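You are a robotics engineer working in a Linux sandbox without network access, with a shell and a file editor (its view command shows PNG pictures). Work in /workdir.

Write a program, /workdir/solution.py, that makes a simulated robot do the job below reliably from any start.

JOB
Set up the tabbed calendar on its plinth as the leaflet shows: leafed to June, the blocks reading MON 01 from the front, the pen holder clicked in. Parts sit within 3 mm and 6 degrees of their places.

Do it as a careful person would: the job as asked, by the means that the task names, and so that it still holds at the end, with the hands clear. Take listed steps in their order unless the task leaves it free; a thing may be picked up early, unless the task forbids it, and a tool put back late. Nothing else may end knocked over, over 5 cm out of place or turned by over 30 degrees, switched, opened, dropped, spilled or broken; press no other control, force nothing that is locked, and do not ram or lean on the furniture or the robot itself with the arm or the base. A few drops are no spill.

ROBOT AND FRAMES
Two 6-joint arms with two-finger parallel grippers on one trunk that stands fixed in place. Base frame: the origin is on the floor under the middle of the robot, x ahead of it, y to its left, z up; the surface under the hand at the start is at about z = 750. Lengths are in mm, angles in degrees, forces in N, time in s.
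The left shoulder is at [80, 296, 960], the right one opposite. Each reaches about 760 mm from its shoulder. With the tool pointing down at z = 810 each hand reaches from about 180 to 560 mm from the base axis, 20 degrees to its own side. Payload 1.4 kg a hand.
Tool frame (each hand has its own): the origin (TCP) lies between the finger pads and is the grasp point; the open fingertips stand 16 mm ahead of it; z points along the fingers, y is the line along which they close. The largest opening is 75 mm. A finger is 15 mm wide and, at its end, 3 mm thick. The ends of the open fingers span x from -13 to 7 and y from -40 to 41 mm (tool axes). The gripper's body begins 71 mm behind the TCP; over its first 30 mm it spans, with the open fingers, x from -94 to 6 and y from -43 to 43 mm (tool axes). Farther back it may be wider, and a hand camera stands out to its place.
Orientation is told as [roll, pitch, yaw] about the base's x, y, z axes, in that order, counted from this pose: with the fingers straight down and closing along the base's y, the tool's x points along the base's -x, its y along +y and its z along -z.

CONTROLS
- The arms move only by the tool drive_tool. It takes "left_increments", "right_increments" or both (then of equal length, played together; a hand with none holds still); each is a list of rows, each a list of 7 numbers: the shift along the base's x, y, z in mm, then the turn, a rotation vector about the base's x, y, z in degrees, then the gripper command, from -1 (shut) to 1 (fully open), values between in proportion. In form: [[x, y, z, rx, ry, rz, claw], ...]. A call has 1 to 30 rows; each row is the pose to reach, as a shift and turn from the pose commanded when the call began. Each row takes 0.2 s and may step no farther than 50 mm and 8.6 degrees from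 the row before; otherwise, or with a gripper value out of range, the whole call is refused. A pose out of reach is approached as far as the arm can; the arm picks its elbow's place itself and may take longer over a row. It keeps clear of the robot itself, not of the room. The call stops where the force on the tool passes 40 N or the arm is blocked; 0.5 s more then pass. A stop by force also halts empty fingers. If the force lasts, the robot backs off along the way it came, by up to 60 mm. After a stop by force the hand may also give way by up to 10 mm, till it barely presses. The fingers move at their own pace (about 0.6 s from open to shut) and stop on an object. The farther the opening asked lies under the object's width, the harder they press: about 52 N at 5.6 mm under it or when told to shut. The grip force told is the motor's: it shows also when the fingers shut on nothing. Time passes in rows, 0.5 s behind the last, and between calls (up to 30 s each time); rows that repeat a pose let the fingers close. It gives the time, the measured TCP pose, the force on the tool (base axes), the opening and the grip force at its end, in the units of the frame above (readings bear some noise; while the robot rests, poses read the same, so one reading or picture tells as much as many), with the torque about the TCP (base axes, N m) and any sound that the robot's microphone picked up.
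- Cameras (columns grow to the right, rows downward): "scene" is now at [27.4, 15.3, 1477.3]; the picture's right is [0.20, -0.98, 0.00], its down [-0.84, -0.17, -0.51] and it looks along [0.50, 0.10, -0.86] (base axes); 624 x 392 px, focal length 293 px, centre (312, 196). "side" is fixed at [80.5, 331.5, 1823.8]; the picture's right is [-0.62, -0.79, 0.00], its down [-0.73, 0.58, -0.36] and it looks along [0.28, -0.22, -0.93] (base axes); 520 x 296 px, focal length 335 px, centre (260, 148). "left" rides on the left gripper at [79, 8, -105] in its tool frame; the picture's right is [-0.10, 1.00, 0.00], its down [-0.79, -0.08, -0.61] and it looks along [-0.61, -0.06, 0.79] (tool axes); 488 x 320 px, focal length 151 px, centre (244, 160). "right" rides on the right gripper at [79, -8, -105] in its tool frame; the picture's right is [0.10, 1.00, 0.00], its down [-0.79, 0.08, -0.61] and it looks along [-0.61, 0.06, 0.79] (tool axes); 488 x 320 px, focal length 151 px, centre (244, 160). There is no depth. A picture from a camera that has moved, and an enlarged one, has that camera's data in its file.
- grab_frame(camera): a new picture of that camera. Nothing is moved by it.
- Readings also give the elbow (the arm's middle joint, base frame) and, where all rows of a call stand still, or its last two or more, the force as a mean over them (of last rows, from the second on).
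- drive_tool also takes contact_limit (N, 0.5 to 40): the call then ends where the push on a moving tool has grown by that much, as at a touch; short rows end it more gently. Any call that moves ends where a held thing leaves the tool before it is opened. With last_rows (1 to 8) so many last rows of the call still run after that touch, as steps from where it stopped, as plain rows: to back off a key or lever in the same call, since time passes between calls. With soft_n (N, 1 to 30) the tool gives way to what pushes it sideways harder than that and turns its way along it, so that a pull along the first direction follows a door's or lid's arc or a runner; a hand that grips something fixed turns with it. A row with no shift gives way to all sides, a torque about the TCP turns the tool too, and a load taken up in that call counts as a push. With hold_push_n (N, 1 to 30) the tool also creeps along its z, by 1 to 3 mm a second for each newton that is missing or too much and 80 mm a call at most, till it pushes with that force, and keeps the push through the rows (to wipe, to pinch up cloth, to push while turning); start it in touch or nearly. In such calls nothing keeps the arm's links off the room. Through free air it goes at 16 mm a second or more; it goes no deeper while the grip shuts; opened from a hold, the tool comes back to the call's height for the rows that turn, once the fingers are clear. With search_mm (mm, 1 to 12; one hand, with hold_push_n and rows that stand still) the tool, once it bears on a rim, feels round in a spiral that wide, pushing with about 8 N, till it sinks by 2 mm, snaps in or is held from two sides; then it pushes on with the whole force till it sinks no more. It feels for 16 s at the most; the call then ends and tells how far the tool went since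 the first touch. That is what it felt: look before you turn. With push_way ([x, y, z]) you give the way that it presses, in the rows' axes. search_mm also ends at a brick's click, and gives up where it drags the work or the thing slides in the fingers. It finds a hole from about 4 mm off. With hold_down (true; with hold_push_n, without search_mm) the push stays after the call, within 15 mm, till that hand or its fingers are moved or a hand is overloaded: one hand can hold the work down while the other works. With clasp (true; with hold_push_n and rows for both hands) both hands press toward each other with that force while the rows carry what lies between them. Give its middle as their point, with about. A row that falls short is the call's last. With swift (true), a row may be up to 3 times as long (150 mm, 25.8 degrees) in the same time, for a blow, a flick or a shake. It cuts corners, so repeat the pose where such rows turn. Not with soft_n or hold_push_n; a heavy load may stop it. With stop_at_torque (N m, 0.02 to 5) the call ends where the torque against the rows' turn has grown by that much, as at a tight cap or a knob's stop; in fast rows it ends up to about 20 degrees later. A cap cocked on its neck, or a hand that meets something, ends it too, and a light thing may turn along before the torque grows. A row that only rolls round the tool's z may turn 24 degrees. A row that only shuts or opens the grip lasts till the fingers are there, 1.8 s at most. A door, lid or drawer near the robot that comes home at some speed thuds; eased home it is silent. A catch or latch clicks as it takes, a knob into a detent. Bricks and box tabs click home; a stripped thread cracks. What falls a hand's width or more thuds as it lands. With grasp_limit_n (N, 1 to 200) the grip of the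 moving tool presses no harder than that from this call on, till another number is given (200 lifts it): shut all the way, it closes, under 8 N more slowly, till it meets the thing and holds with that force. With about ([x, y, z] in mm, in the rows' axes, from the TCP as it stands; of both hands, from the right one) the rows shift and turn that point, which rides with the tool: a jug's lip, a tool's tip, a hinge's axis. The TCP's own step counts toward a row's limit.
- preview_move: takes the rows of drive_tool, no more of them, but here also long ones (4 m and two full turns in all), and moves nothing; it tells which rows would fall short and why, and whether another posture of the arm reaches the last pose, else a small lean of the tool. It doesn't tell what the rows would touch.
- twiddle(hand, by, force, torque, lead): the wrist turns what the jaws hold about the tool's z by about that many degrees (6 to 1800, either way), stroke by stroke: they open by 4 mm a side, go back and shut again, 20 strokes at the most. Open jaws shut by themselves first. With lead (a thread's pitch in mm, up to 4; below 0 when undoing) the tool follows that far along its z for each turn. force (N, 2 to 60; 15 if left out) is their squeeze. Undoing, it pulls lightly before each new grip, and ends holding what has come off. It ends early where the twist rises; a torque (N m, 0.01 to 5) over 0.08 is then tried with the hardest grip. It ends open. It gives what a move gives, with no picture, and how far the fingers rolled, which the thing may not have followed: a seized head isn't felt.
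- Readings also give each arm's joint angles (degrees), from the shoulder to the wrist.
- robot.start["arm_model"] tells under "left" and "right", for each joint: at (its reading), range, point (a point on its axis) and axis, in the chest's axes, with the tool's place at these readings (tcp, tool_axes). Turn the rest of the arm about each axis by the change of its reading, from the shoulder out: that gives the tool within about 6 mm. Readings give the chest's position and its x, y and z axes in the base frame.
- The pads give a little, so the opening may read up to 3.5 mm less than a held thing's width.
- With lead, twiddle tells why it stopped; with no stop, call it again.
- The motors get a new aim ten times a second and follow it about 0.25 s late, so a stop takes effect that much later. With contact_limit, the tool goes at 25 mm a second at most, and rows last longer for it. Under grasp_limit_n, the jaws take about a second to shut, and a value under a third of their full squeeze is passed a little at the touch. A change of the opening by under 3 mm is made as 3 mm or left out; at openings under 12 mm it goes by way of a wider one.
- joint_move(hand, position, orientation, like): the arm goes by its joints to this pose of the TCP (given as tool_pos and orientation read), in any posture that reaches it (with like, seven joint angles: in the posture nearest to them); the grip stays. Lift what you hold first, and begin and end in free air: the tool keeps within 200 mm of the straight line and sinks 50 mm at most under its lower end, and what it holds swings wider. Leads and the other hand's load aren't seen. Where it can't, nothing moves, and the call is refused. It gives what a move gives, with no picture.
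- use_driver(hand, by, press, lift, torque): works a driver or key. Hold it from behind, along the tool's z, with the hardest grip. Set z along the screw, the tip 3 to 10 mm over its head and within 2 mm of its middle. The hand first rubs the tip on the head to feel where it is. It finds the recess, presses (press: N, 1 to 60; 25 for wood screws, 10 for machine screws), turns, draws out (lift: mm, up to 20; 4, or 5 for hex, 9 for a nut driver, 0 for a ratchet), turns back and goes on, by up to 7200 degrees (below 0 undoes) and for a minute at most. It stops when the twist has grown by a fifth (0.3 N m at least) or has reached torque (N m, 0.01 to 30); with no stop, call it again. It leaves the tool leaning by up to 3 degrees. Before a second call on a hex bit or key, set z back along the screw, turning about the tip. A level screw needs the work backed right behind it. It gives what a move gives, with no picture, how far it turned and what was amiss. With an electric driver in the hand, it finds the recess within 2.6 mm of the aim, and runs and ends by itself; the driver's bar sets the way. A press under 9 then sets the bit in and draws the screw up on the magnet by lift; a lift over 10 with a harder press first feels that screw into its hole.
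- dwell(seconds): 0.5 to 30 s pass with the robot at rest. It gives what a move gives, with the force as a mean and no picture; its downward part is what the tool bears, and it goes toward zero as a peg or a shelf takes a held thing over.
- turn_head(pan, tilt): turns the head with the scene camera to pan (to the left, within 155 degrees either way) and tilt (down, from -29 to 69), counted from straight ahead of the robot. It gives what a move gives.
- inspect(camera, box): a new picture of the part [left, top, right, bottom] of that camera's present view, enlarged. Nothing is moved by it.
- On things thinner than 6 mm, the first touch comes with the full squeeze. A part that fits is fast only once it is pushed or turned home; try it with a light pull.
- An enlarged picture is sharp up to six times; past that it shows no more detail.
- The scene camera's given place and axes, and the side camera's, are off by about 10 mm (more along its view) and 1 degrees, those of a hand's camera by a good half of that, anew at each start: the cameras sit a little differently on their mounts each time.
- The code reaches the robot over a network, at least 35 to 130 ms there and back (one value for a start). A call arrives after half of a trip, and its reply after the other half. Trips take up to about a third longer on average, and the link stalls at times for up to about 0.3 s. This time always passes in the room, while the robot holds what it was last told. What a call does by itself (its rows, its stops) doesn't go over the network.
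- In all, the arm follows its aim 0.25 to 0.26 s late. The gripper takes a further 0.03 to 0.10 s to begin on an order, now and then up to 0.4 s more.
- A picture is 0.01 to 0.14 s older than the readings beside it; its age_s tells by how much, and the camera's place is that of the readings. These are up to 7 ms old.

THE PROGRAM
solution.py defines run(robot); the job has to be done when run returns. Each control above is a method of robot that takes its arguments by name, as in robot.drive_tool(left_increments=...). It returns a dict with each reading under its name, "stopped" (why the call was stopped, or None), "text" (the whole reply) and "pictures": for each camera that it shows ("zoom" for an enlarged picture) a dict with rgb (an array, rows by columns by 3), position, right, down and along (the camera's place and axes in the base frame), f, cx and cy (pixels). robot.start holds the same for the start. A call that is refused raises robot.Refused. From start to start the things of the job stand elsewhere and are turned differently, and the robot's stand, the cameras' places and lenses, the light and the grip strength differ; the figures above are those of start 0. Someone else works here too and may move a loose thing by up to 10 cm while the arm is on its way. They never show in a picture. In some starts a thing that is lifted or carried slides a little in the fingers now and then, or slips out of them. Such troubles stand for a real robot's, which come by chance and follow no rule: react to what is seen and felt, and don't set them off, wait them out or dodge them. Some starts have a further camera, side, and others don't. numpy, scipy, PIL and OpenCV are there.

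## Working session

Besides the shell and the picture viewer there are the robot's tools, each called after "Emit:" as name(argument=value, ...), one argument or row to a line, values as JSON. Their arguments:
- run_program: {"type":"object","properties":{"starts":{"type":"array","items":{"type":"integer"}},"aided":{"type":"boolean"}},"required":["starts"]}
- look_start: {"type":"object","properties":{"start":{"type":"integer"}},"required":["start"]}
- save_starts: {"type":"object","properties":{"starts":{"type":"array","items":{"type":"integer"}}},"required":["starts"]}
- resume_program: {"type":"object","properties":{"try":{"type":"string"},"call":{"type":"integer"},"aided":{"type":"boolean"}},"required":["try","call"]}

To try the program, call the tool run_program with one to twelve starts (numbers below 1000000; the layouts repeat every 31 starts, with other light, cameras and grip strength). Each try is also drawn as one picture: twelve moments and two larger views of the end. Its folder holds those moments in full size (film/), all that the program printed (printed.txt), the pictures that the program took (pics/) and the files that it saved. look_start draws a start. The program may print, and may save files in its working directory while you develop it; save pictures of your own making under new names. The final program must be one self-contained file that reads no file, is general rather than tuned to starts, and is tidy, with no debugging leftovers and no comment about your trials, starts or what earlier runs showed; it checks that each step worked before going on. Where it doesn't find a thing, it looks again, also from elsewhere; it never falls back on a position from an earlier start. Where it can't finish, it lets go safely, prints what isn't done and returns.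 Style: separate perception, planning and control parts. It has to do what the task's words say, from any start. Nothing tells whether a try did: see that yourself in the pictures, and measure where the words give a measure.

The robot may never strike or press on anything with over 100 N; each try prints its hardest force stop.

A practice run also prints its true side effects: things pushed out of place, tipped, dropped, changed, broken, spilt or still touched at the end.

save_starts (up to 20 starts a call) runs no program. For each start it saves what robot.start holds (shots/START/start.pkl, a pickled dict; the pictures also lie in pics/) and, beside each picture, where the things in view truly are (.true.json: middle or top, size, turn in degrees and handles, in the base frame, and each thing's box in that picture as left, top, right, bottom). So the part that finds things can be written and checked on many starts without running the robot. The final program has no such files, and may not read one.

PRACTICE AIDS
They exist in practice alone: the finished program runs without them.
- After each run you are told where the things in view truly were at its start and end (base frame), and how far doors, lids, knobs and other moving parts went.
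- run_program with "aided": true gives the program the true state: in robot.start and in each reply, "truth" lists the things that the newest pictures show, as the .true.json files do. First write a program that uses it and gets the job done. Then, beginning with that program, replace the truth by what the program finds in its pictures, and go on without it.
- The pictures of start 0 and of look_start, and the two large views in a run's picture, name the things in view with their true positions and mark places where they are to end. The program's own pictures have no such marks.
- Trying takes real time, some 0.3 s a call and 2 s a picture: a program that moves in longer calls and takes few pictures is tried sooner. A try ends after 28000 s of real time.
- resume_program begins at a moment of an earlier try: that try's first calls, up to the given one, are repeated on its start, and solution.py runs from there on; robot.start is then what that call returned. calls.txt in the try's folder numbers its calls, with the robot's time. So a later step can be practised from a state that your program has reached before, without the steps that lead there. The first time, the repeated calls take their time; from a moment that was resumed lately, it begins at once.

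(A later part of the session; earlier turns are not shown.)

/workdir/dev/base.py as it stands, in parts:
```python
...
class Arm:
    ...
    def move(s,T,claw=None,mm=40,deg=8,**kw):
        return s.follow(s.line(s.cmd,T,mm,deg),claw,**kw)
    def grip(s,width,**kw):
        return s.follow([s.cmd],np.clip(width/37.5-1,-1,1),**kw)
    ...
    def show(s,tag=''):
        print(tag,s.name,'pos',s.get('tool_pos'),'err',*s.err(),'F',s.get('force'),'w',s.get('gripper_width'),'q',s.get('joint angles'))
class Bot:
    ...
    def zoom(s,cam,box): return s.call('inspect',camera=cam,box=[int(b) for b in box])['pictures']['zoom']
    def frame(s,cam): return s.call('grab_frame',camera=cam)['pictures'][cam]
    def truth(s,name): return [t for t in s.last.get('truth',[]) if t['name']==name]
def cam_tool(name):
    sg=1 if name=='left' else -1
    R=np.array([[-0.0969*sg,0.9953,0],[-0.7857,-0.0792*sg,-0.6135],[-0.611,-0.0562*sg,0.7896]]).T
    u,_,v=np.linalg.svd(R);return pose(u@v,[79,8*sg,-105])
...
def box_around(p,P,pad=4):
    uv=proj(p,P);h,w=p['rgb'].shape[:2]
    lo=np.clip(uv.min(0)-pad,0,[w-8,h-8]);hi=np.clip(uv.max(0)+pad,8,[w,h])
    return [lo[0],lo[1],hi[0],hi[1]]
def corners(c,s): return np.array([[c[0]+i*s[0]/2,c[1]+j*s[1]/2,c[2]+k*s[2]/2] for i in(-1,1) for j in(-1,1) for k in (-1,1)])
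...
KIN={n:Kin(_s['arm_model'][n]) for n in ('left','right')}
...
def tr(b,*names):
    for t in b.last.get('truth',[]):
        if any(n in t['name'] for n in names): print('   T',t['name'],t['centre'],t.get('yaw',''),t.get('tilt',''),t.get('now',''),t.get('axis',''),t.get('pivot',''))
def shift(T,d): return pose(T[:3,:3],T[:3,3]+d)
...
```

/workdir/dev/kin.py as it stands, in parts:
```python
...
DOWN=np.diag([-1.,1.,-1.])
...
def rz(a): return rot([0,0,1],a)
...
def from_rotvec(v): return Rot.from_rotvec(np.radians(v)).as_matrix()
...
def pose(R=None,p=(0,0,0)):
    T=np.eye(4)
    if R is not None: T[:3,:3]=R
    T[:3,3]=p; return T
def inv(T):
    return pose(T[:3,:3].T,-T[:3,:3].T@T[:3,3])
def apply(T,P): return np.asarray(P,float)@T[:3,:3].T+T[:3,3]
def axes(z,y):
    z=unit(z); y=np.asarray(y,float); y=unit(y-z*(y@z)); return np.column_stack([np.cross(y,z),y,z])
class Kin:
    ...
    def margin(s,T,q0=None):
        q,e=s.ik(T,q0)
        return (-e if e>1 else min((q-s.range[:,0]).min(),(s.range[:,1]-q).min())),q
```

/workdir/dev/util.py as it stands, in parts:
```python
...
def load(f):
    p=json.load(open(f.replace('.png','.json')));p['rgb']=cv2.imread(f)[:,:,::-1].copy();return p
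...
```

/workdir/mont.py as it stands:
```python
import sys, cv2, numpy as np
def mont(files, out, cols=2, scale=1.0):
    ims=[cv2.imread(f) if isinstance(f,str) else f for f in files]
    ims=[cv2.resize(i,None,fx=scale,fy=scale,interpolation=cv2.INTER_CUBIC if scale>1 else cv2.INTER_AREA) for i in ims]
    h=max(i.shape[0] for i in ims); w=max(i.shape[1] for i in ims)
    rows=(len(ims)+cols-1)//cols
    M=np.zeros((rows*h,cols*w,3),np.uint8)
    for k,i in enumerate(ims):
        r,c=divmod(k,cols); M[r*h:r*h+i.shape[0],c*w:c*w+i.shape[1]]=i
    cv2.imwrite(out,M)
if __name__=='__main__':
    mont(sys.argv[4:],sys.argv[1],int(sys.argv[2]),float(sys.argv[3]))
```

Emit:
resume_program(
  try="005_start0",
  call=16,
  aided=true,
)

```text
start 0: the program ran to its end; ended at 36 s after 28 calls; force stops 0; side effects: set calendar stand is still touched; picture: runs/006_start0/film.png
truly, at the start (base frame, mm): calendar plinth middle [469.0, 116.0, 764.0], turned -90.0 degrees; date cube middle [420.0, -233.0, 770.0], turned 65.0 degrees; tabbed calendar middle [438.0, 453.0, 794.0], turned -90.0 degrees; weekday block middle [387.0, -141.0, 770.0], turned -3.0 degrees; date cube middle [323.0, -6.0, 770.0], turned -24.0 degrees; desk pen middle [540.0, -177.0, 827.0], turned -90.0 degrees; pen holder middle [541.0, -119.0, 807.0], turned -90.0 degrees; pen middle [440.0, -510.0, 755.0], turned -10.0 degrees; pen middle [400.0, -555.0, 755.0], turned 5.0 degrees; desk pad middle [441.0, 153.0, 752.0], turned -90.0 degrees; back board middle [426.0, 453.0, 792.0], turned to -0.0 degrees (shut 0.0, open 28.0); highlighter middle [420.0, -605.0, 759.0], turned -4.0 degrees; tabbed january leaf middle [447.0, 451.0, 798.0], turned to -0.0 degrees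 (shut 0.0, open 329.0); tabbed march leaf middle [447.0, 451.0, 798.0], turned to -0.0 degrees (shut 0.0, open 329.0); tabbed may leaf middle [447.0, 451.0, 797.0], turned to -0.0 degrees (shut 0.0, open 329.0); tabbed july leaf middle [448.0, 451.0, 797.0], turned to -0.0 degrees (shut 0.0, open 329.0)
truly, at the end (base frame, mm): calendar plinth middle [469.0, 116.0, 764.0], turned -90.0 degrees; date cube middle [420.0, -233.0, 770.0], turned 65.0 degrees; tabbed calendar middle [428.0, 10.0, 1051.0], turned -94.0 degrees; weekday block middle [387.0, -141.0, 770.0], turned -3.0 degrees; date cube middle [323.0, -6.0, 770.0], turned -24.0 degrees; desk pen middle [540.0, -177.0, 827.0], turned -90.0 degrees; pen holder middle [541.0, -119.0, 807.0], turned -90.0 degrees; back board middle [426.0, 19.0, 1045.0], turned to -0.0 degrees (shut 0.0, open 28.0); tabbed february leaf middle [427.0, 2.0, 1057.0], turned to -0.0 degrees (shut 0.0, open 329.0); tabbed april leaf middle [428.0, 2.0, 1057.0], turned to -0.0 degrees (shut 0.0, open 329.0); tabbed june leaf middle [429.0, 2.0, 1057.0], turned to -0.0 degrees (shut 0.0, open 329.0); tabbed august leaf middle [429.0, 2.0, 1057.0], turned to -0.0 degrees (shut 0.0, open 329.0); tabbed october leaf middle [430.0, 2.0, 1057.0], turned to -0.0 degrees (shut 0.0, open 329.0); tabbed december leaf middle [430.0, 2.0, 1058.0], turned to -0.0 degrees (shut 0.0, open 329.0); tabbed january leaf middle [427.0, 0.0, 1054.0], turned to -0.0 degrees (shut 0.0, open 329.0); tabbed march leaf middle [428.0, 0.0, 1054.0], turned to -0.0 degrees (shut 0.0, open 329.0)
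truly, parts that move: back board turns from 0 (shut) to 28 (open) degrees: -0 at the start, -0 to -0 on the way, -0 at the end; tabbed january leaf turns from 0 (shut) to 329 (open) degrees: -0 at the start, -0 to 13.9 on the way, -0 at the end; tabbed march leaf turns from 0 (shut) to 329 (open) degrees: -0 at the start, -0 to 13.9 on the way, -0 at the end; tabbed may leaf turns from 0 (shut) to 329 (open) degrees: -0 at the start, -0 to 18.7 on the way, 18.7 at the end; tabbed july leaf turns from 0 (shut) to 329 (open) degrees: -0 at the start, -0 to 18.7 on the way, 18.7 at the end; tabbed february leaf turns from 0 (shut) to 329 (open) degrees: -0 at the start, -0 to 48.5 on the way, -0 at the end; tabbed april leaf turns from 0 (shut) to 329 (open) degrees: -0 at the start, -0 to 48.5 on the way, -0 at the end; tabbed june leaf turns from 0 (shut) to 329 (open) degrees: -0 at the start, -0 to 48.5 on the way, -0 at the end
 F [ 1.1  1.2 -3.5] w 1.4 q [-16.8 -26.3   0.  135.8 -16.5  31.   -7.5]
   T tabbed calendar [509.0, 166.0, 1045.0] -29.0 97   
   T back board [504.0, 175.0, 1040.0]   0.0 [0.4, -0.22, -0.89] [556.0, 120.0, 1077.0]
   T tabbed january leaf [503.0, 142.0, 1045.0]   13.9 [-0.4, 0.22, 0.89] [559.0, 111.0, 1080.0]
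110 left pos [ 403.5  258.8 1121.8] err [  3.5  -1.2 -28.2] [-2.5  4.5 -1.9] F [ 1.9  1.6 -0.9] w 1.4 q [-15.8 -28.    0.  136.2 -15.   32.3 -18. ]
   T tabbed calendar [518.0, 176.0, 1049.0] -12.0 108   
   T back board [513.0, 185.0, 1045.0]   0.0 [0.5, -0.1, -0.86] [561.0, 125.0, 1080.0]
120 left pos [ 402.4  258.3 1119. ] err [  2.4  -1.7 -31. ] [-2.5  5.2 -1.9] F [ 1.3  1.3 -3.2] w 1.3 q [-14.7 -29.6   0.  137.5 -13.7  33.3 -28.2]
   T tabbed calendar [523.0, 183.0, 1047.0] 0.0 117   
   T back board [519.0, 193.0, 1044.0]   0.0 [0.59, 0.0, -0.81] [563.0, 128.0, 1075.0]
100 left pos [ 400.1  255.6 1115. ] err [  0.1  -4.4 -35. ] [-2.3  4.7 -1.9] F [-2.1 -0.9 -3.8] w 1.4 q [-16.3 -27.3   0.  136.7 -15.5  31.9  -8.5]
   T tabbed calendar [506.0, 163.0, 1039.0] -28.0 98   
   T back board [500.0, 172.0, 1034.0]   0.0 [0.39, -0.21, -0.9] [553.0, 116.0, 1070.0]
90 left pos [ 400.3  255.9 1114.9] err [  0.3  -4.1 -35.1] [-2.7  4.5 -1.9] F [-1.5 -1.1 -4.4] w 1.4 q [-17.4 -25.4   0.  136.3 -17.7  30.6   2.2]
   T tabbed calendar [498.0, 154.0, 1039.0] -48.0 88   
   T back board [492.0, 163.0, 1034.0]   -0.0 [0.29, -0.32, -0.9] [549.0, 112.0, 1071.0]
   T tabbed january leaf [501.0, 145.0, 1041.0]   -0.0 [-0.29, 0.32, 0.9] [551.0, 104.0, 1074.0]
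80 left pos [ 401.2  256.1 1116.1] err [  1.2  -3.9 -33.9] [-3.   4.1 -1.4] F [-1.2 -1.2 -1.6] w 1.4 q [-18.2 -23.9   0.  136.  -19.9  30.3  13. ]
   T tabbed calendar [492.0, 147.0, 1043.0] -66.0 78   
   T back board [485.0, 154.0, 1037.0]   -0.0 [0.2, -0.43, -0.88] [548.0, 110.0, 1073.0]
   T tabbed january leaf [496.0, 138.0, 1046.0]   -0.0 [-0.2, 0.43, 0.88] [551.0, 102.0, 1078.0]
60 left pos [ 401.   256.4 1123.3] err [  1.   -3.6 -26.7] [-2.7  1.8 -1.2] F [-2.6 -2.9 -3.8] w 1.4 q [-20.  -21.1   0.  135.9 -25.5  28.9  33.9]
   T tabbed calendar [480.0, 132.0, 1060.0] -87.0 60   
   T back board [472.0, 138.0, 1054.0]   -0.0 [0.03, -0.64, -0.77] [541.0, 103.0, 1086.0]
   T tabbed january leaf [485.0, 124.0, 1064.0]   -0.0 [-0.03, 0.64, 0.77] [546.0, 96.0, 1092.0]
 left pos [ 400.5  149.  1120.4] err [  0.5  -1.  -29.6] [-2.1  4.2 -1.6] F [-3.4  0.5 -3. ] w 1.4 q [ -2.   -8.8   0.  126.8 -30.   16.5  16.6]
```

```bash
cd /workdir; head -24 runs/006_start0/printed.txt | tail -23| grep -v '^ *T tabbed cal' | cut -c1-150 | tail -9; ls runs/006_start0/pics | grep png | tr '\n' ' '; ./show 6 2 1.2 $(ls runs/006_start0/pics | grep png | sed -n '9p;$p' | cut -c1-3 | sed 's/^0*//') $(ls runs/006_start0/pics | grep png | tail -7 | head -2 | cut -c1-3 | sed 's/^0*//')
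```

```text
   T back board [490.0, 158.0, 1042.0]   -0.0 [0.22, -0.44, -0.87] [552.0, 114.0, 1080.0]
   T tabbed january leaf [501.0, 142.0, 1051.0]   -0.0 [-0.22, 0.44, 0.87] [555.0, 107.0, 1084.0]
90 left pos [ 403.2  258.5 1118.2] err [  3.2  -1.5 -31.8] [-3.   4.  -1.9] F [ 1.4  1.  -2.7] w 1.4 q [-17.8 -24.7   0.  135.8 -19.1  30.3   3.1]
   T back board [497.0, 167.0, 1040.0]   -0.0 [0.31, -0.33, -0.89] [555.0, 118.0, 1078.0]
   T tabbed january leaf [507.0, 150.0, 1048.0]   -0.0 [-0.31, 0.33, 0.89] [557.0, 110.0, 1082.0]
100 left pos [ 403.1  258.1 1119.3] err [  3.1  -1.9 -30.7] [-2.9  4.6 -2.2] F [ 1.1  1.2 -3.5] w 1.4 q [-16.8 -26.3   0.  135.8 -16.5  31.   -7.5]
   T back board [504.0, 175.0, 1040.0]   0.0 [0.4, -0.22, -0.89] [556.0, 120.0, 1077.0]
   T tabbed january leaf [503.0, 142.0, 1045.0]   13.9 [-0.4, 0.22, 0.89] [559.0, 111.0, 1080.0]
110 left pos [ 403.5  258.8 1121.8] err [  3.5  -1.2 -28.2] [-2.5  4.5 -1.9] F [ 1.9  1.6 -0.9] w 1.4 q [-15.8 -28.    0.  136.2 -15.   32.3 -18. ]
019_left.png 020_scene.png 024_scene.png 026_scene.png 028_scene.png 030_scene.png 032_scene.png 034_scene.png 036_scene.png 038_scene.png 040_scene.png 042_scene.png 044_scene.png 046_scene.png 047_zoom.png 036_scene.png 047_zoom.png 036_scene.png 038_scene.png
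```

View /tmp/a.png

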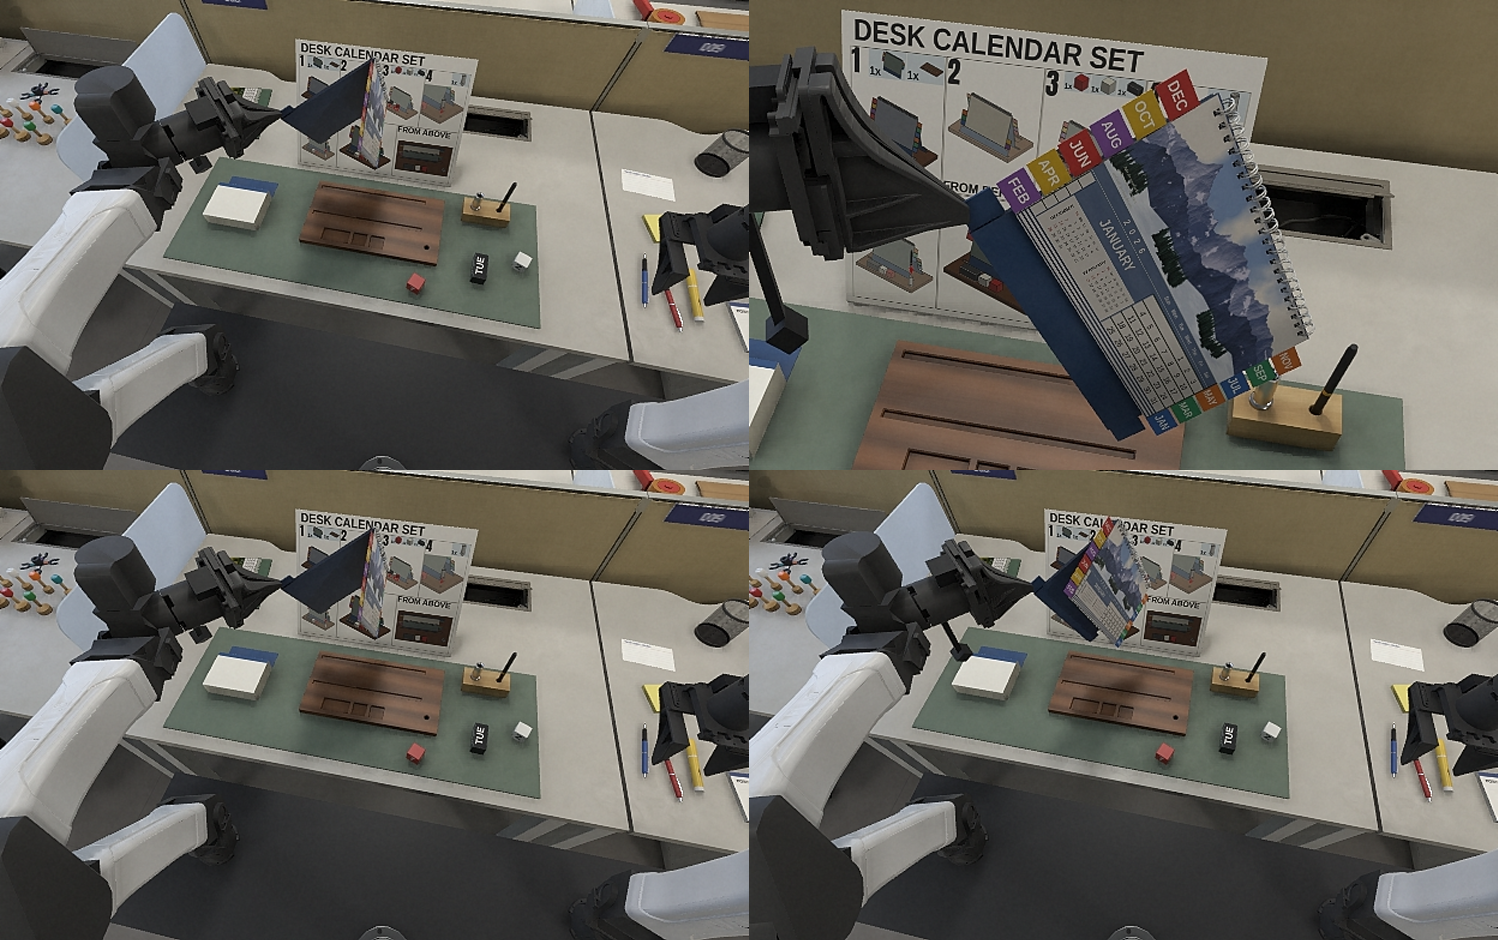

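```bash
cd /workdir; cat runs/006_start0/calls.txt | tail -4; cat > solution.py <<'E'
import sys,os; sys.path.insert(0,'/workdir/dev')
from base import *
def run(robot):
    b=Bot(robot);L,R=b.L,b.R
    L.claw=-1
    p=b.frame('scene')
    b.zoom('scene',box_around(p,corners([400,140,1120],[50,70,50])))
    G=L.cmd.copy()
    for a in (50,70,100,60,0):
        L.move(G@pose(rz(a)),deg=4)
        p=b.frame('scene');tr(b,'tabbed cal','board')
        if a==100:
            b.zoom('scene',box_around(p,corners([440,40,1080],[200,280,50])))
            b.zoom('scene',box_around(p,corners([400,140,1120],[50,70,50])))
    L.show()
E
```

```text
41 34.2 s grab_frame
42 35.8 s drive_tool
43 35.9 s grab_frame
44 36.0 s inspect
```

Emit:
resume_program(
  try="006_start0",
  call=44,
  aided=true,
)

```text
start 0: the program ran to its end; ended at 51 s after 14 calls; force stops 0; side effects: set calendar stand is still touched; picture: runs/007_start0/film.png
truly, at the start (base frame, mm): calendar plinth middle [469.0, 116.0, 764.0], turned -90.0 degrees; date cube middle [420.0, -233.0, 770.0], turned 65.0 degrees; tabbed calendar middle [438.0, 453.0, 794.0], turned -90.0 degrees; weekday block middle [387.0, -141.0, 770.0], turned -3.0 degrees; date cube middle [323.0, -6.0, 770.0], turned -24.0 degrees; desk pen middle [540.0, -177.0, 827.0], turned -90.0 degrees; pen holder middle [541.0, -119.0, 807.0], turned -90.0 degrees; pen middle [440.0, -510.0, 755.0], turned -10.0 degrees; pen middle [400.0, -555.0, 755.0], turned 5.0 degrees; desk pad middle [441.0, 153.0, 752.0], turned -90.0 degrees; back board middle [426.0, 453.0, 792.0], turned to -0.0 degrees (shut 0.0, open 28.0); highlighter middle [420.0, -605.0, 759.0], turned -4.0 degrees; tabbed january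 leaf middle [447.0, 451.0, 798.0], turned to -0.0 degrees (shut 0.0, open 329.0); tabbed march leaf middle [447.0, 451.0, 798.0], turned to -0.0 degrees (shut 0.0, open 329.0); tabbed may leaf middle [447.0, 451.0, 797.0], turned to -0.0 degrees (shut 0.0, open 329.0); tabbed july leaf middle [448.0, 451.0, 797.0], turned to -0.0 degrees (shut 0.0, open 329.0)
truly, at the end (base frame, mm): calendar plinth middle [469.0, 116.0, 764.0], turned -90.0 degrees; date cube middle [420.0, -233.0, 770.0], turned 65.0 degrees; tabbed calendar middle [426.0, 7.0, 1049.0], turned -93.0 degrees; weekday block middle [387.0, -141.0, 770.0], turned -3.0 degrees; date cube middle [323.0, -6.0, 770.0], turned -24.0 degrees; desk pen middle [540.0, -177.0, 827.0], turned -90.0 degrees; pen holder middle [541.0, -119.0, 807.0], turned -90.0 degrees; back board middle [425.0, 17.0, 1044.0], turned to -0.0 degrees (shut 0.0, open 28.0); tabbed february leaf middle [426.0, -1.0, 1055.0], turned to -0.0 degrees (shut 0.0, open 329.0); tabbed april leaf middle [426.0, -1.0, 1055.0], turned to -0.0 degrees (shut 0.0, open 329.0); tabbed june leaf middle [427.0, -1.0, 1055.0], turned to -0.0 degrees (shut 0.0, open 329.0); tabbed august leaf middle [428.0, -1.0, 1055.0], turned to -0.0 degrees (shut 0.0, open 329.0); tabbed october leaf middle [428.0, -1.0, 1055.0], turned to -0.0 degrees (shut 0.0, open 329.0); tabbed december leaf middle [429.0, -1.0, 1056.0], turned to -0.0 degrees (shut 0.0, open 329.0); tabbed january leaf middle [426.0, -2.0, 1052.0], turned to -0.0 degrees (shut 0.0, open 329.0); tabbed march leaf middle [426.0, -3.0, 1052.0], turned to -0.0 degrees (shut 0.0, open 329.0)
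truly, parts that move: back board turns from 0 (shut) to 28 (open) degrees: -0 at the start, -0 to 28 on the way, -0 at the end; tabbed january leaf turns from 0 (shut) to 329 (open) degrees: -0 at the start, -0 to 13.9 on the way, -0 at the end; tabbed march leaf turns from 0 (shut) to 329 (open) degrees: -0 at the start, -0 to 13.9 on the way, -0 at the end; tabbed may leaf turns from 0 (shut) to 329 (open) degrees: -0 at the start, -0 to 18.7 on the way, 18.7 at the end; tabbed july leaf turns from 0 (shut) to 329 (open) degrees: -0 at the start, -0 to 18.7 on the way, 18.7 at the end; tabbed february leaf turns from 0 (shut) to 329 (open) degrees: -0 at the start, -0 to 60.6 on the way, -0 at the end; tabbed april leaf turns from 0 (shut) to 329 (open) degrees: -0 at the start, -0 to 60.6 on the way, -0 at the end; tabbed june leaf turns from 0 (shut) to 329 (open) degrees: -0 at the start, -0 to 60.6 on the way, -0 at the end
   T tabbed calendar [478.0, 24.0, 1057.0] -22.0 125   
   T back board [485.0, 37.0, 1058.0]   4.9 [0.64, -0.26, -0.72] [485.0, -43.0, 1087.0]
   T tabbed calendar [484.0, 21.0, 1051.0] -13.0 134   
   T back board [502.0, 42.0, 1073.0]   22.4 [0.84, -0.2, -0.51] [494.0, -40.0, 1091.0]
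   T tabbed calendar [508.0, 27.0, 1063.0] -9.0 153   
   T back board [515.0, 46.0, 1100.0]   28.0 [0.98, -0.16, -0.1] [502.0, -37.0, 1098.0]
   T tabbed calendar [462.0, 10.0, 1037.0] -17.0 122   
   T back board [488.0, 36.0, 1058.0]   28.0 [0.75, -0.22, -0.63] [482.0, -46.0, 1081.0]
   T tabbed calendar [426.0, 7.0, 1049.0] -93.0 80   
   T back board [425.0, 17.0, 1044.0]   -0.0 [-0.02, -0.46, -0.89] [454.0, -53.0, 1080.0]
 left pos [ 400.8  146.5 1123.3] err [ 0.3 -2.6  2. ] [ 0.7 -1.2 -0.1] F [-2.2 -0.4 -4.6] w 1.4 q [ -1.5  -9.1   0.  126.  -28.   16.9  14.3]
```

```bash
cd /workdir; cat runs/007_start0/calls.txt | tail -14 | tr '\n' ';'; cat > solution.py <<'E'
import sys,os; sys.path.insert(0,'/workdir/dev')
from base import *
def run(robot):
    b=Bot(robot);L,R=b.L,b.R
    L.claw=-1
    G=L.cmd.copy()
    for a in (-40,-50,-55,-60,-65,-70,-75,-80,-85,-90,-95,-100,-105):
        L.move(G@pose(rz(a)),deg=1.5)
        p=b.frame('scene')
        c=b.truth('tabbed calendar');k=b.truth('back board');j=[t['now'] for t in b.last['truth'] if 'leaf' in t['name']]
        print(a,c and c[0]['tilt'],k and (k[0]['now'],k[0]['axis']),j[:2])
E
./show 7 3 0.9 $(ls runs/007_start0/pics | grep zoom.png | cut -c1-3 | sed 's/^0*//')
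```

```text
45 36.2 s grab_frame;46 36.3 s inspect;47 39.5 s drive_tool;48 39.6 s grab_frame;49 41.2 s drive_tool;50 41.3 s grab_frame;51 43.7 s drive_tool;52 43.8 s grab_frame;53 43.9 s inspect;54 44.0 s inspect;55 46.7 s drive_tool;56 46.8 s grab_frame;57 50.4 s drive_tool;58 50.5 s grab_frame;053_zoom.png 055_zoom.png 062_zoom.png 063_zoom.png
```

View /tmp/a.png

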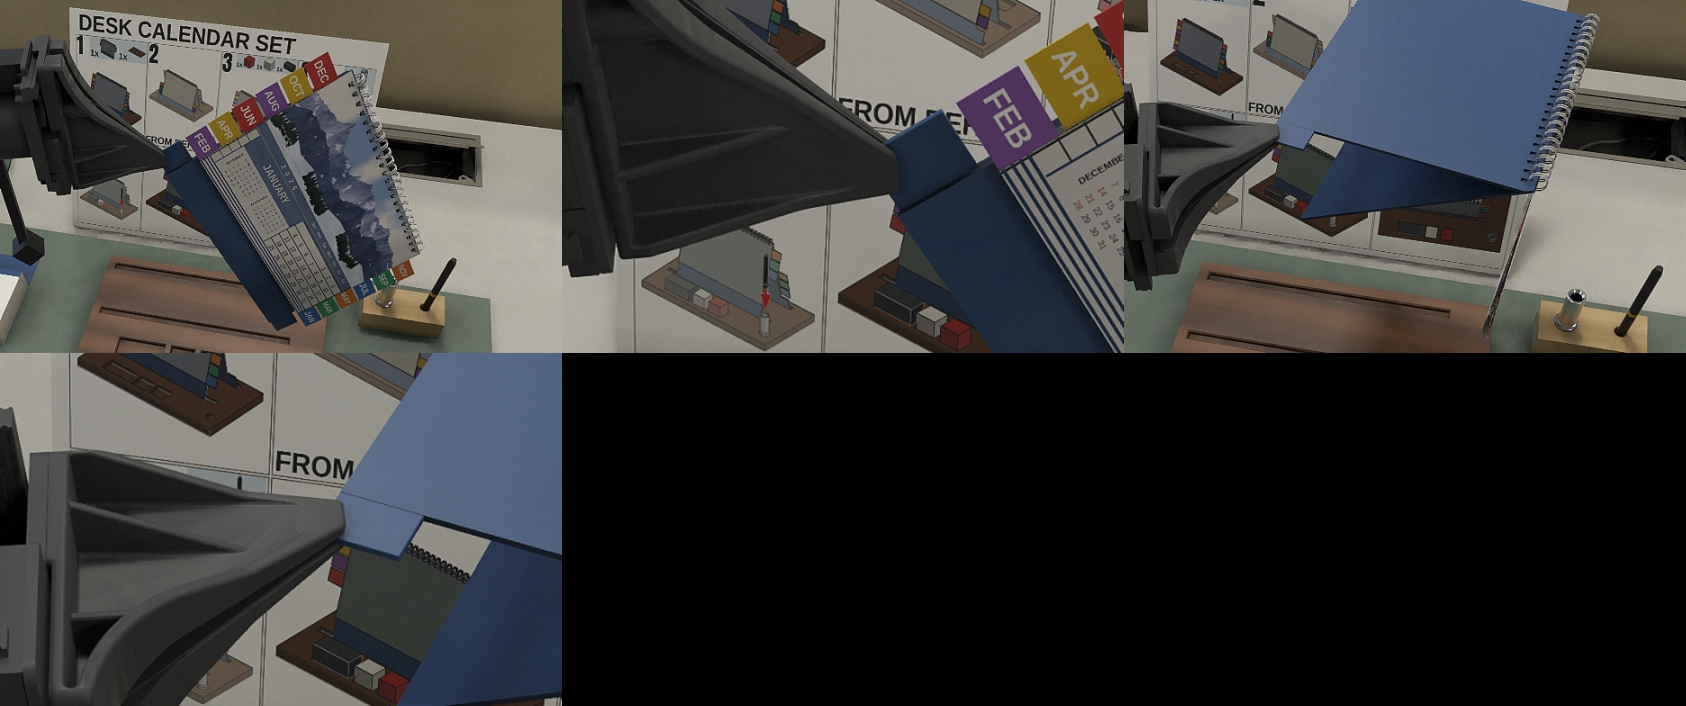

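Emit:
resume_program(
  try="007_start0",
  call=54,
  aided=true,
)

```text
start 0: the program ran to its end; ended at 70 s after 27 calls; force stops 0; side effects: set calendar stand is still touched; picture: runs/008_start0/film.png
truly, at the start (base frame, mm): calendar plinth middle [469.0, 116.0, 764.0], turned -90.0 degrees; date cube middle [420.0, -233.0, 770.0], turned 65.0 degrees; tabbed calendar middle [438.0, 453.0, 794.0], turned -90.0 degrees; weekday block middle [387.0, -141.0, 770.0], turned -3.0 degrees; date cube middle [323.0, -6.0, 770.0], turned -24.0 degrees; desk pen middle [540.0, -177.0, 827.0], turned -90.0 degrees; pen holder middle [541.0, -119.0, 807.0], turned -90.0 degrees; pen middle [440.0, -510.0, 755.0], turned -10.0 degrees; pen middle [400.0, -555.0, 755.0], turned 5.0 degrees; desk pad middle [441.0, 153.0, 752.0], turned -90.0 degrees; back board middle [426.0, 453.0, 792.0], turned to -0.0 degrees (shut 0.0, open 28.0); highlighter middle [420.0, -605.0, 759.0], turned -4.0 degrees; tabbed january leaf middle [447.0, 451.0, 798.0], turned to -0.0 degrees (shut 0.0, open 329.0); tabbed march leaf middle [447.0, 451.0, 798.0], turned to -0.0 degrees (shut 0.0, open 329.0); tabbed may leaf middle [447.0, 451.0, 797.0], turned to -0.0 degrees (shut 0.0, open 329.0); tabbed july leaf middle [448.0, 451.0, 797.0], turned to -0.0 degrees (shut 0.0, open 329.0)
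truly, at the end (base frame, mm): calendar plinth middle [469.0, 116.0, 764.0], turned -90.0 degrees; date cube middle [420.0, -233.0, 770.0], turned 65.0 degrees; tabbed calendar middle [426.0, 10.0, 1043.0], turned -102.0 degrees; weekday block middle [387.0, -141.0, 770.0], turned -3.0 degrees; date cube middle [323.0, -6.0, 770.0], turned -24.0 degrees; desk pen middle [540.0, -177.0, 827.0], turned -90.0 degrees; pen holder middle [541.0, -119.0, 807.0], turned -90.0 degrees; back board middle [423.0, 21.0, 1038.0], turned to -0.0 degrees (shut 0.0, open 28.0); tabbed february leaf middle [426.0, 3.0, 1049.0], turned to -0.0 degrees (shut 0.0, open 329.0); tabbed april leaf middle [427.0, 3.0, 1049.0], turned to -0.0 degrees (shut 0.0, open 329.0); tabbed june leaf middle [427.0, 2.0, 1049.0], turned to -0.0 degrees (shut 0.0, open 329.0); tabbed august leaf middle [428.0, 2.0, 1049.0], turned to -0.0 degrees (shut 0.0, open 329.0); tabbed october leaf middle [429.0, 2.0, 1049.0], turned to -0.0 degrees (shut 0.0, open 329.0); tabbed december leaf middle [429.0, 2.0, 1049.0], turned to -0.0 degrees (shut 0.0, open 329.0); tabbed january leaf middle [426.0, 1.0, 1046.0], turned to -0.0 degrees (shut 0.0, open 329.0); tabbed march leaf middle [426.0, 1.0, 1046.0], turned to -0.0 degrees (shut 0.0, open 329.0)
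truly, parts that move: back board turns from 0 (shut) to 28 (open) degrees: -0 at the start, -0 to 28 on the way, -0 at the end; tabbed january leaf turns from 0 (shut) to 329 (open) degrees: -0 at the start, -0 to -0 on the way, -0 at the end; tabbed march leaf turns from 0 (shut) to 329 (open) degrees: -0 at the start, -0 to -0 on the way, -0 at the end; tabbed may leaf turns from 0 (shut) to 329 (open) degrees: -0 at the start, -0 to -0 on the way, -0 at the end; tabbed july leaf turns from 0 (shut) to 329 (open) degrees: -0 at the start, -0 to -0 on the way, -0 at the end; tabbed february leaf turns from 0 (shut) to 329 (open) degrees: -0 at the start, -0 to 60.6 on the way, -0 at the end; tabbed april leaf turns from 0 (shut) to 329 (open) degrees: -0 at the start, -0 to 60.6 on the way, -0 at the end; tabbed june leaf turns from 0 (shut) to 329 (open) degrees: -0 at the start, -0 to 60.6 on the way, -0 at the end
-40 122 (28.0, [0.74, -0.2, -0.64]) [44.3, 44.3]
-50 113 (28.0, [0.64, -0.23, -0.73]) [37.3, 37.3]
-55 109 (28.0, [0.59, -0.24, -0.77]) [33.0, 33.0]
-60 105 (28.0, [0.53, -0.26, -0.81]) [27.5, 27.5]
-65 100 (28.0, [0.47, -0.28, -0.84]) [21.6, 21.6]
-70 96 (28.0, [0.4, -0.3, -0.87]) [14.1, 14.1]
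-75 92 (28.0, [0.33, -0.31, -0.89]) [6.2, 6.2]
-80 87 (27.8, [0.25, -0.33, -0.91]) [-0.0, -0.0]
-85 83 (27.6, [0.19, -0.35, -0.92]) [-0.0, -0.0]
-90 84 (14.1, [0.11, -0.38, -0.92]) [-0.0, -0.0]
-95 84 (-0.0, [0.04, -0.4, -0.92]) [-0.0, -0.0]
-100 79 (-0.0, [-0.03, -0.42, -0.91]) [-0.0, -0.0]
-105 75 (-0.0, [-0.1, -0.44, -0.89]) [-0.0, -0.0]
```

```bash
cd /workdir; mkdir -p src
cat > src/geometry.py <<'E'
# ======================================================================
# Geometry: poses are 4 x 4 matrices, lengths are mm, angles are degrees
# ======================================================================
import itertools

import cv2
import numpy as np
from scipy.spatial.transform import Rotation

X, Y, Z = np.eye(3)
TOOL_DOWN = np.diag([-1.0, 1.0, -1.0])


def unit(v):
    v = np.asarray(v, float)
    return v / np.maximum(np.linalg.norm(v, axis=-1, keepdims=True), 1e-12)


def length(v):
    return float(np.linalg.norm(v))


def wrap(angle, period=360.0):
    return (angle + period / 2) % period - period / 2


def turn(rotvec):
    return Rotation.from_rotvec(np.radians(rotvec)).as_matrix()


def rx(angle):
    return turn(angle * X)


def ry(angle):
    return turn(angle * Y)


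def rz(angle):
    return turn(angle * Z)


def rotvec_of(rotation):
    return np.degrees(Rotation.from_matrix(rotation[:3, :3]).as_rotvec())


def angle_between(a, b):
    return float(np.degrees(np.arccos(np.clip(unit(a) @ unit(b), -1, 1))))


def nearest_rotation(matrix):
    u, _, v = np.linalg.svd(matrix)
    return u @ v


def axes_from(z, y):
    """The rotation with this z axis whose y axis lies nearest to y."""
    z = unit(z)
    y = unit(y - z * (z @ y))
    return np.column_stack([np.cross(y, z), y, z])


def pose(rotation=None, position=(0, 0, 0)):
    result = np.eye(4)
    if rotation is not None:
        result[:3, :3] = rotation[:3, :3]
    result[:3, 3] = position
    return result


def offset(x=0.0, y=0.0, z=0.0):
    return pose(None, (x, y, z))


def inverse(frame):
    return pose(frame[:3, :3].T, -frame[:3, :3].T @ frame[:3, 3])


def place_of(frame):
    return frame[:3, 3].copy()


def yaw_of(frame):
    return float(np.degrees(np.arctan2(frame[1, 0], frame[0, 0])))


def tilt_of(frame):
    return angle_between(frame[:3, 2], Z)


def transform(frame, points):
    return np.asarray(points, float) @ frame[:3, :3].T + frame[:3, 3]


def shifted(frame, shift):
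    return pose(frame, frame[:3, 3] + shift)


def turned_about(frame, rotation, centre):
    return pose(rotation @ frame[:3, :3], centre + rotation @ (frame[:3, 3] - centre))


def nudged(frame, step):
    """The frame after a shift and a turn about its own origin, both in the outer axes."""
    return pose(turn(step[3:6]) @ frame[:3, :3], frame[:3, 3] + step[:3])


def difference(goal, start):
    """The step for which nudged(start, step) is goal."""
    return np.r_[goal[:3, 3] - start[:3, 3], rotvec_of(goal[:3, :3] @ start[:3, :3].T)]


def box_corners(low, high):
    return np.array(list(itertools.product(*zip(low, high))), float)
E
cat > src/vision.py <<'E'
from geometry import *
# ======================================================================
# Perception, general part: pictures, and fitting edge models to them
# ======================================================================


class View:
    """A picture together with the camera that took it."""

    def __init__(self, picture, camera):
        self.rgb = np.asarray(picture["rgb"], np.float32)[..., :3]
        self.size = np.array(self.rgb.shape[1::-1])
        self.focal = picture["f"]
        self.centre = np.array([picture["cx"], picture["cy"]])
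        self.camera = camera
        self.smooth = cv2.GaussianBlur(self.rgb, (0, 0), 0.7)
        self.free = np.ones(self.rgb.shape[:2], np.uint8)

    @property
    def eye(self):
        return self.camera[:3, 3]

    def project(self, points):
        local = (np.asarray(points, float) - self.eye) @ self.camera[:3, :3]
        return local[..., :2] / np.maximum(local[..., 2:], 1.0) * self.focal + self.centre

    def rays(self, pixels):
        flat = (np.asarray(pixels, float) - self.centre) / self.focal
        return np.concatenate([flat, np.ones_like(flat[..., :1])], -1) @ self.camera[:3, :3].T

    def on_level(self, pixels, height):
        rays = self.rays(pixels)
        return self.eye + rays * (height - self.eye[2]) / np.minimum(rays[..., 2:], -1e-3)

    def scale_at(self, point):
        """Pixels per mm at this point."""
        return self.focal / max((point - self.eye) @ self.camera[:3, 2], 20.0)

    def read(self, image, pixels):
        """The image's values at any array of pixel places."""
        flat = np.clip(pixels, -9, 9999).reshape(-1, 2).astype(np.float32) - 0.5
        padded = np.pad(flat, ((0, -len(flat) % 512), (0, 0))).reshape(-1, 512, 2)
        values = cv2.remap(image, padded, None, cv2.INTER_LINEAR, borderMode=cv2.BORDER_REPLICATE)
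        values = values.reshape(-1, *image.shape[2:])[:len(flat)]
        return values.reshape(*pixels.shape[:-1], *image.shape[2:])

    def colours(self, points):
        return self.read(self.smooth, self.project(points))

    def shows(self, pixels, border=2):
        inside = ((pixels > border) & (pixels < self.size - border)).all(-1)
        return inside & (self.read(self.free, pixels) > 0)

    def hide(self, points, margin=3):
        """Marks the outline of a convex body as blocking the view."""
        hull = cv2.convexHull(np.clip(self.project(points), -9999, 9999).astype(np.int32))
        cv2.fillConvexPoly(self.free, hull, 0)
        cv2.polylines(self.free, [hull], True, 0, 2 * int(margin) + 1)


class Edges:
    """The edges of a part, in its own frame, cut into short straight pieces.

    A piece has two ends and the normals of its two faces; it shows while one of them faces
    the camera. A piece with a tint is looked for, on the part's outline, as a rise of that
    colour mix toward the part's inside; all others as any change of colour.
    """

    def __init__(self, piece=10.0):
        self.piece = piece
        self.ends = np.zeros((0, 2, 3))
        self.faces = np.zeros((0, 2, 3))
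        self.tints = np.zeros((0, 3))

    def line(self, a, b, faces=(Z, Z), tint=(0, 0, 0), trim=0.8):
        a, b = np.array(a, float), np.array(b, float)
        along = unit(b - a)
        count = max(1, round(length(b - a) / self.piece))
        knots = np.linspace(a + trim * along, b - trim * along, count + 1)
        self.ends = np.r_[self.ends, np.stack([knots[:-1], knots[1:]], 1)]
        self.faces = np.r_[self.faces, np.tile(np.array(faces, float), (count, 1, 1))]
        self.tints = np.r_[self.tints, np.tile(np.array(tint, float), (count, 1))]
        return self

    def path(self, points, **options):
        for a, b in zip(points, points[1:]):
            self.line(a, b, **options)
        return self

    def box(self, low, high, tint=(0, 0, 0)):
        bounds = np.array([low, high], float)
        for axis in range(3):
            i, j = (axis + 1) % 3, (axis + 2) % 3
            for side_i, side_j in itertools.product((0, 1), repeat=2):
                ends = bounds.copy()
                ends[:, i], ends[:, j] = bounds[side_i, i], bounds[side_j, j]
                faces = np.eye(3)[[i, j]] * [[2 * side_i - 1], [2 * side_j - 1]]
                self.line(*ends, faces=faces, tint=tint)
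        return self

    def ring(self, centre, radius, count=16):
        angles = np.linspace(0, 2 * np.pi, count + 1)
        reach = radius * 2 / (1 + np.cos(np.pi / count))
        points = centre + reach * np.c_[np.cos(angles), np.sin(angles), 0 * angles]
        return self.path(points, trim=0)

    def add(self, other, frame):
        self.ends = np.r_[self.ends, transform(frame, other.ends)]
        self.faces = np.r_[self.faces, other.faces @ frame[:3, :3].T]
        self.tints = np.r_[self.tints, other.tints]
        return self

    def seen_from(self, eye):
        """The ends, tints and inward directions of the pieces that show from this place."""
        middles = self.ends.mean(1)
        facing = (self.faces * unit(eye - middles)[:, None]).sum(-1)
        shown = facing.max(1) > 0.03
        outline = facing.min(1) < 0.03
        inward = -self.faces.sum(1)
        return self.ends[shown], (self.tints * outline[:, None])[shown], inward[shown]


def edge_pieces(view, model, frame):
    """Where the model's visible pieces lie: ends in space and in the picture, normals, tints."""
    ends, tints, inward = model.seen_from(transform(inverse(frame), view.eye))
    ends, inward = transform(frame, ends), inward @ frame[:3, :3].T
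    pixels = view.project(ends)
    along = pixels[:, 1] - pixels[:, 0]
    normals = unit(along[:, ::-1] * [1, -1])
    toward = view.project(ends.mean(1) + inward) - view.project(ends.mean(1))
    normals *= np.where((normals * toward).sum(-1) < 0, -1, 1)[:, None]
    keep = view.shows(pixels).all(1) & (np.linalg.norm(along, axis=-1) > 1.5)
    return ends[keep], pixels[keep], normals[keep], tints[keep]


def edge_strength(rise, level, tints):
    """How much like the wanted edge each colour step is, for its brightness."""
    tinted = np.abs(tints).sum(-1) > 0
    strength = np.where(tinted, np.maximum((rise * tints).sum(-1), 0), np.linalg.norm(rise, axis=-1))
    return strength, strength / (level + 25)


def find_edges(view, model, frame, reach):
    """For each visible piece, the edge found within reach (mm) to its sides.

    Gives the pieces' middles, the pixels found, the edges' normals and their clearness (0 to 1).
    """
    ends, pixels, normals, tints = edge_pieces(view, model, frame)
    middles = ends.mean(1)
    if not len(ends):
        return middles, pixels[:, 0], normals, np.zeros(0)
    depth = np.maximum((middles - view.eye) @ view.camera[:3, 2], 20)
    span = np.clip(reach * view.focal / depth, 2.0, 70.0)
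    steps = np.arange(-int(span.max()) - 3, int(span.max()) + 3.1, 0.5)
    share = np.linspace(0.08, 0.92, 6)[None, :, None]
    base = pixels[:, :1] * (1 - share) + pixels[:, 1:] * share
    probes = base[:, :, None] + steps[:, None] * normals[:, None, None]
    profile = view.read(view.smooth, probes).mean(1)
    rise = profile[:, 4:] - profile[:, :-4]
    steps = steps[2:-2]
    strength, contrast = edge_strength(rise, profile[:, 2:-2].mean(-1), tints[:, None])
    peaks = np.zeros_like(strength, bool)
    peaks[:, 1:-1] = (strength[:, 1:-1] >= strength[:, :-2]) & (strength[:, 1:-1] > strength[:, 2:])
    peaks &= (np.abs(steps) <= span[:, None]) & view.shows(probes[:, 2, 2:-2])
    clear = contrast / (contrast + 0.15) * peaks
    best = np.clip((clear * np.exp(-0.7 * (steps / span[:, None]) ** 2)).argmax(1), 1, len(steps) - 2)
    rows = np.arange(len(best))
    before, at, after = (strength[rows, best + k] for k in (-1, 0, 1))
    fraction = np.clip(0.5 * (after - before) / np.maximum(2 * at - before - after, 1e-6), -0.5, 0.5)
    found = view.project(middles) + (steps[best] + 0.5 * fraction)[:, None] * normals
    return middles, found, normals, np.clip((clear[rows, best] - 0.15) / 0.4, 0, 1)


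class Fit:
    """A fitted pose, the share and the number of pieces that lie on edges, and its spread."""

    def __init__(self, frame, support, count, spread):
        self.frame, self.support, self.count, self.spread = frame, support, count, spread


def fit_edges(views, model, guess, doubt, reaches=(4, 2.5, 1.5, 1), start=None):
    """Moves a model from its guessed pose onto the edges in the views.

    doubt tells how far the guess may be off: three shifts and three turns, in the outer axes.
    """
    prior = np.diag(1 / np.square(np.asarray(doubt, float)))
    frame = guess if start is None else start
    normal, support, count = prior, 0.0, 0
    for reach in reaches:
        found = [find_edges(view, model, frame, reach) for view in views]
        local = [transform(inverse(frame), each[0]) for each in found]
        for _ in range(4):
            normal, pull, near = prior.copy(), prior @ difference(guess, frame), []
            for view, points, (_, pixels, normals, clear) in zip(views, local, found):
                points = transform(frame, points)
                depth = np.maximum((points - view.eye) @ view.camera[:3, 2], 20)
                at = view.project(points)
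                lean = -((at - view.centre) * normals).sum(-1, keepdims=True) / view.focal
                slope = np.c_[normals, lean] @ view.camera[:3, :3].T * (view.focal / depth)[:, None]
                slope = np.c_[slope, np.radians(np.cross(points - frame[:3, 3], slope))]
                miss = ((pixels - at) * normals).sum(-1)
                noise = np.hypot(0.5, 0.15 * view.focal / depth)
                width = np.maximum(noise, 0.3 * reach * view.focal / depth)
                weight = clear / (1 + (miss / width) ** 2) ** 2 / noise ** 2
                normal += slope.T @ (slope * weight[:, None])
                pull += slope.T @ (miss * weight)
                near.append((np.abs(miss) < 1.6 * noise) * np.minimum(2 * clear, 1))
            frame = nudged(frame, np.linalg.solve(normal, pull))
        near = np.concatenate(near)
        support, count = (float(near.mean()) if len(near) else 0.0), int(near.sum())
    return Fit(frame, support, count, np.sqrt(np.diag(np.linalg.inv(normal))))


def rank_poses(view, model, frames, blur):
    """A score for each of many similar poses: how well the model's edges lie on edges there."""
    frames = np.asarray(frames)
    middle = frames[len(frames) // 2]
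    sigma = max(0.7, blur * view.scale_at(middle[:3, 3]))
    image = cv2.GaussianBlur(view.rgb, (0, 0), sigma)
    ends, tints, inward = model.seen_from(transform(inverse(middle), view.eye))
    points = np.concatenate([ends, ends.mean(1, keepdims=True) + inward[:, None]], 1)
    pixels = view.project(np.einsum("fij,pkj->fpki", frames[:, :3, :3], points) + frames[:, None, None, :3, 3])
    centres = pixels[:, :, :2].mean(2)
    normals = unit((pixels[:, :, 1] - pixels[:, :, 0])[..., ::-1] * [1, -1])
    normals *= np.where((normals * (pixels[:, :, 2] - centres)).sum(-1, keepdims=True) < 0, -1, 1)
    inner, outer = (view.read(image, centres + side * 1.3 * sigma * normals) for side in (1, -1))
    _, contrast = edge_strength(inner - outer, (inner + outer).mean(-1) / 2, tints)
    return np.where(view.shows(centres), contrast / (contrast + 0.2), 0.2).mean(1)
E
cat > /tmp/t.py <<'E'
from util import *
ims=[]
for s in range(8):
    for n in ('left','right'):
        p=load(f'/workdir/shots/{s}/pics/000_{n}.png');print(s,n,p['f'],end='; ')
        if s<4: ims.append(p['rgb'][120:260,120:370,::-1])
mont(ims,'/tmp/a.png',4,1.5)
E
sed -i 's#:/workdir/dev:/workdir#:/workdir/dev:/workdir/src#' py; ./py /tmp/t.py
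```

```text
0 left 150.6; 0 right 150.6; 1 left 150.6; 1 right 150.6; 2 left 150.6; 2 right 150.6; 3 left 150.6; 3 right 150.6; 4 left 150.6; 4 right 150.6; 5 left 150.6; 5 right 150.6; 6 left 150.6; 6 right 150.6; 7 left 150.6; 7 right 150.6; 
```

View /tmp/a.png

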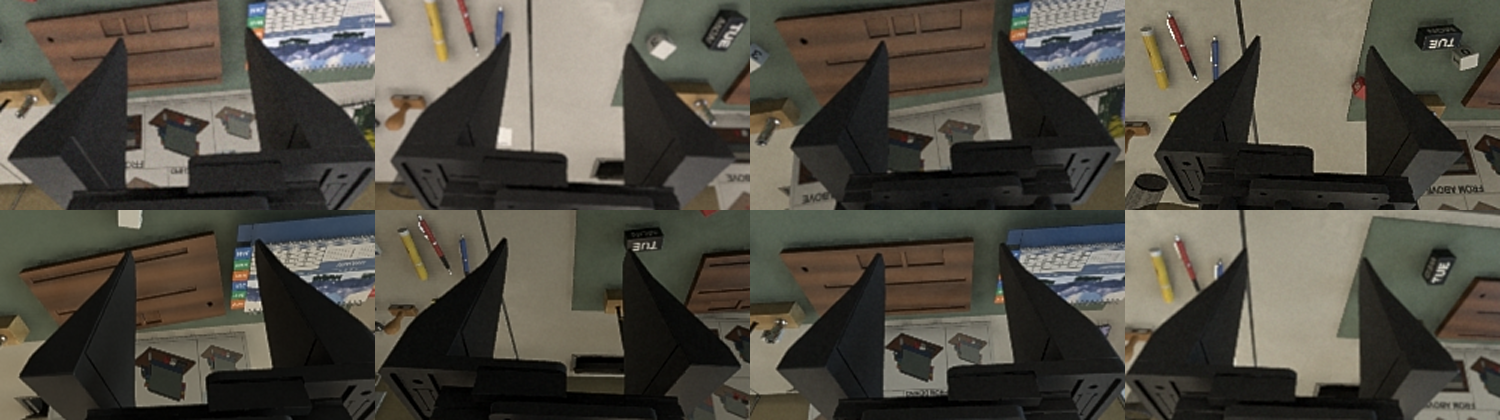

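```bash
cd /workdir; cat > solution.py <<'E'
import sys,os; sys.path.insert(0,'/workdir/dev')
from base import *
import time
def run(robot):
    t0=time.time()
    b=Bot(robot);L,R=b.L,b.R
    log=[]
    def rec(tag,arm,p):
        log.append(dict(tag=tag,arm=arm and arm.name,pic=p,last={k:v for k,v in b.last.items() if k not in('pictures','arm_model')},cmd=arm and arm.cmd.copy()))
    pl=b.truth('calendar plinth')[0];c=np.array(pl['centre'])
    park={'left':pose(DOWN,[230,600,1000]),'right':pose(DOWN,[230,-600,1000])}
    for A in (L,R): A.goto(park[A.name])
    p=b.frame('scene');rec('scene',None,p)
    rec('plinth',None,b.zoom('scene',box_around(p,corners(c,[200,345,0]))))
    cc=b.truth('tabbed calendar')[0]['centre']
    rec('cal',None,b.zoom('scene',box_around(p,corners(cc,[200,290,0]))))
    rng=np.random.default_rng(int(c[0]))
    for A,sg in ((L,1),(R,-1)):
        A.goto(pose(rz(sg*10)@ry(-35)@DOWN,[480,sg*640,860]))
        for w in (75,55,35,15):
            A.grip(w);rec('finger',A,b.zoom(A.name,[130,125,360,275]))
        A.move(shift(A.cmd,[0,0,130]))
        n=0
        while n<12:
            T=pose(rz(rng.uniform(-60,100)*-sg)@ry(rng.uniform(-45,5))@rx(rng.uniform(-20,20))@DOWN,c+[rng.uniform(-80,20),rng.uniform(-120,120),rng.uniform(100,200)])
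            m,q=KIN[A.name].margin(T)
            Cm=T@cam_tool(A.name);l=apply(inv(Cm),c)
            if m<8 or abs(l[0]/l[2])>0.7 or not -0.65<l[1]/l[2]<-0.05 or apply(T,[-94,0,-90])[0]>c[0]+110: continue
            A.goto(T,claw=1);n+=1
            rec('view',A,b.frame(A.name))
        A.move(shift(A.cmd,[-50,0,40]))
        A.goto(park[A.name])
    pickle.dump(log,open('log.pkl','wb'));print(time.time()-t0)
E
```

```text
(no output)
```

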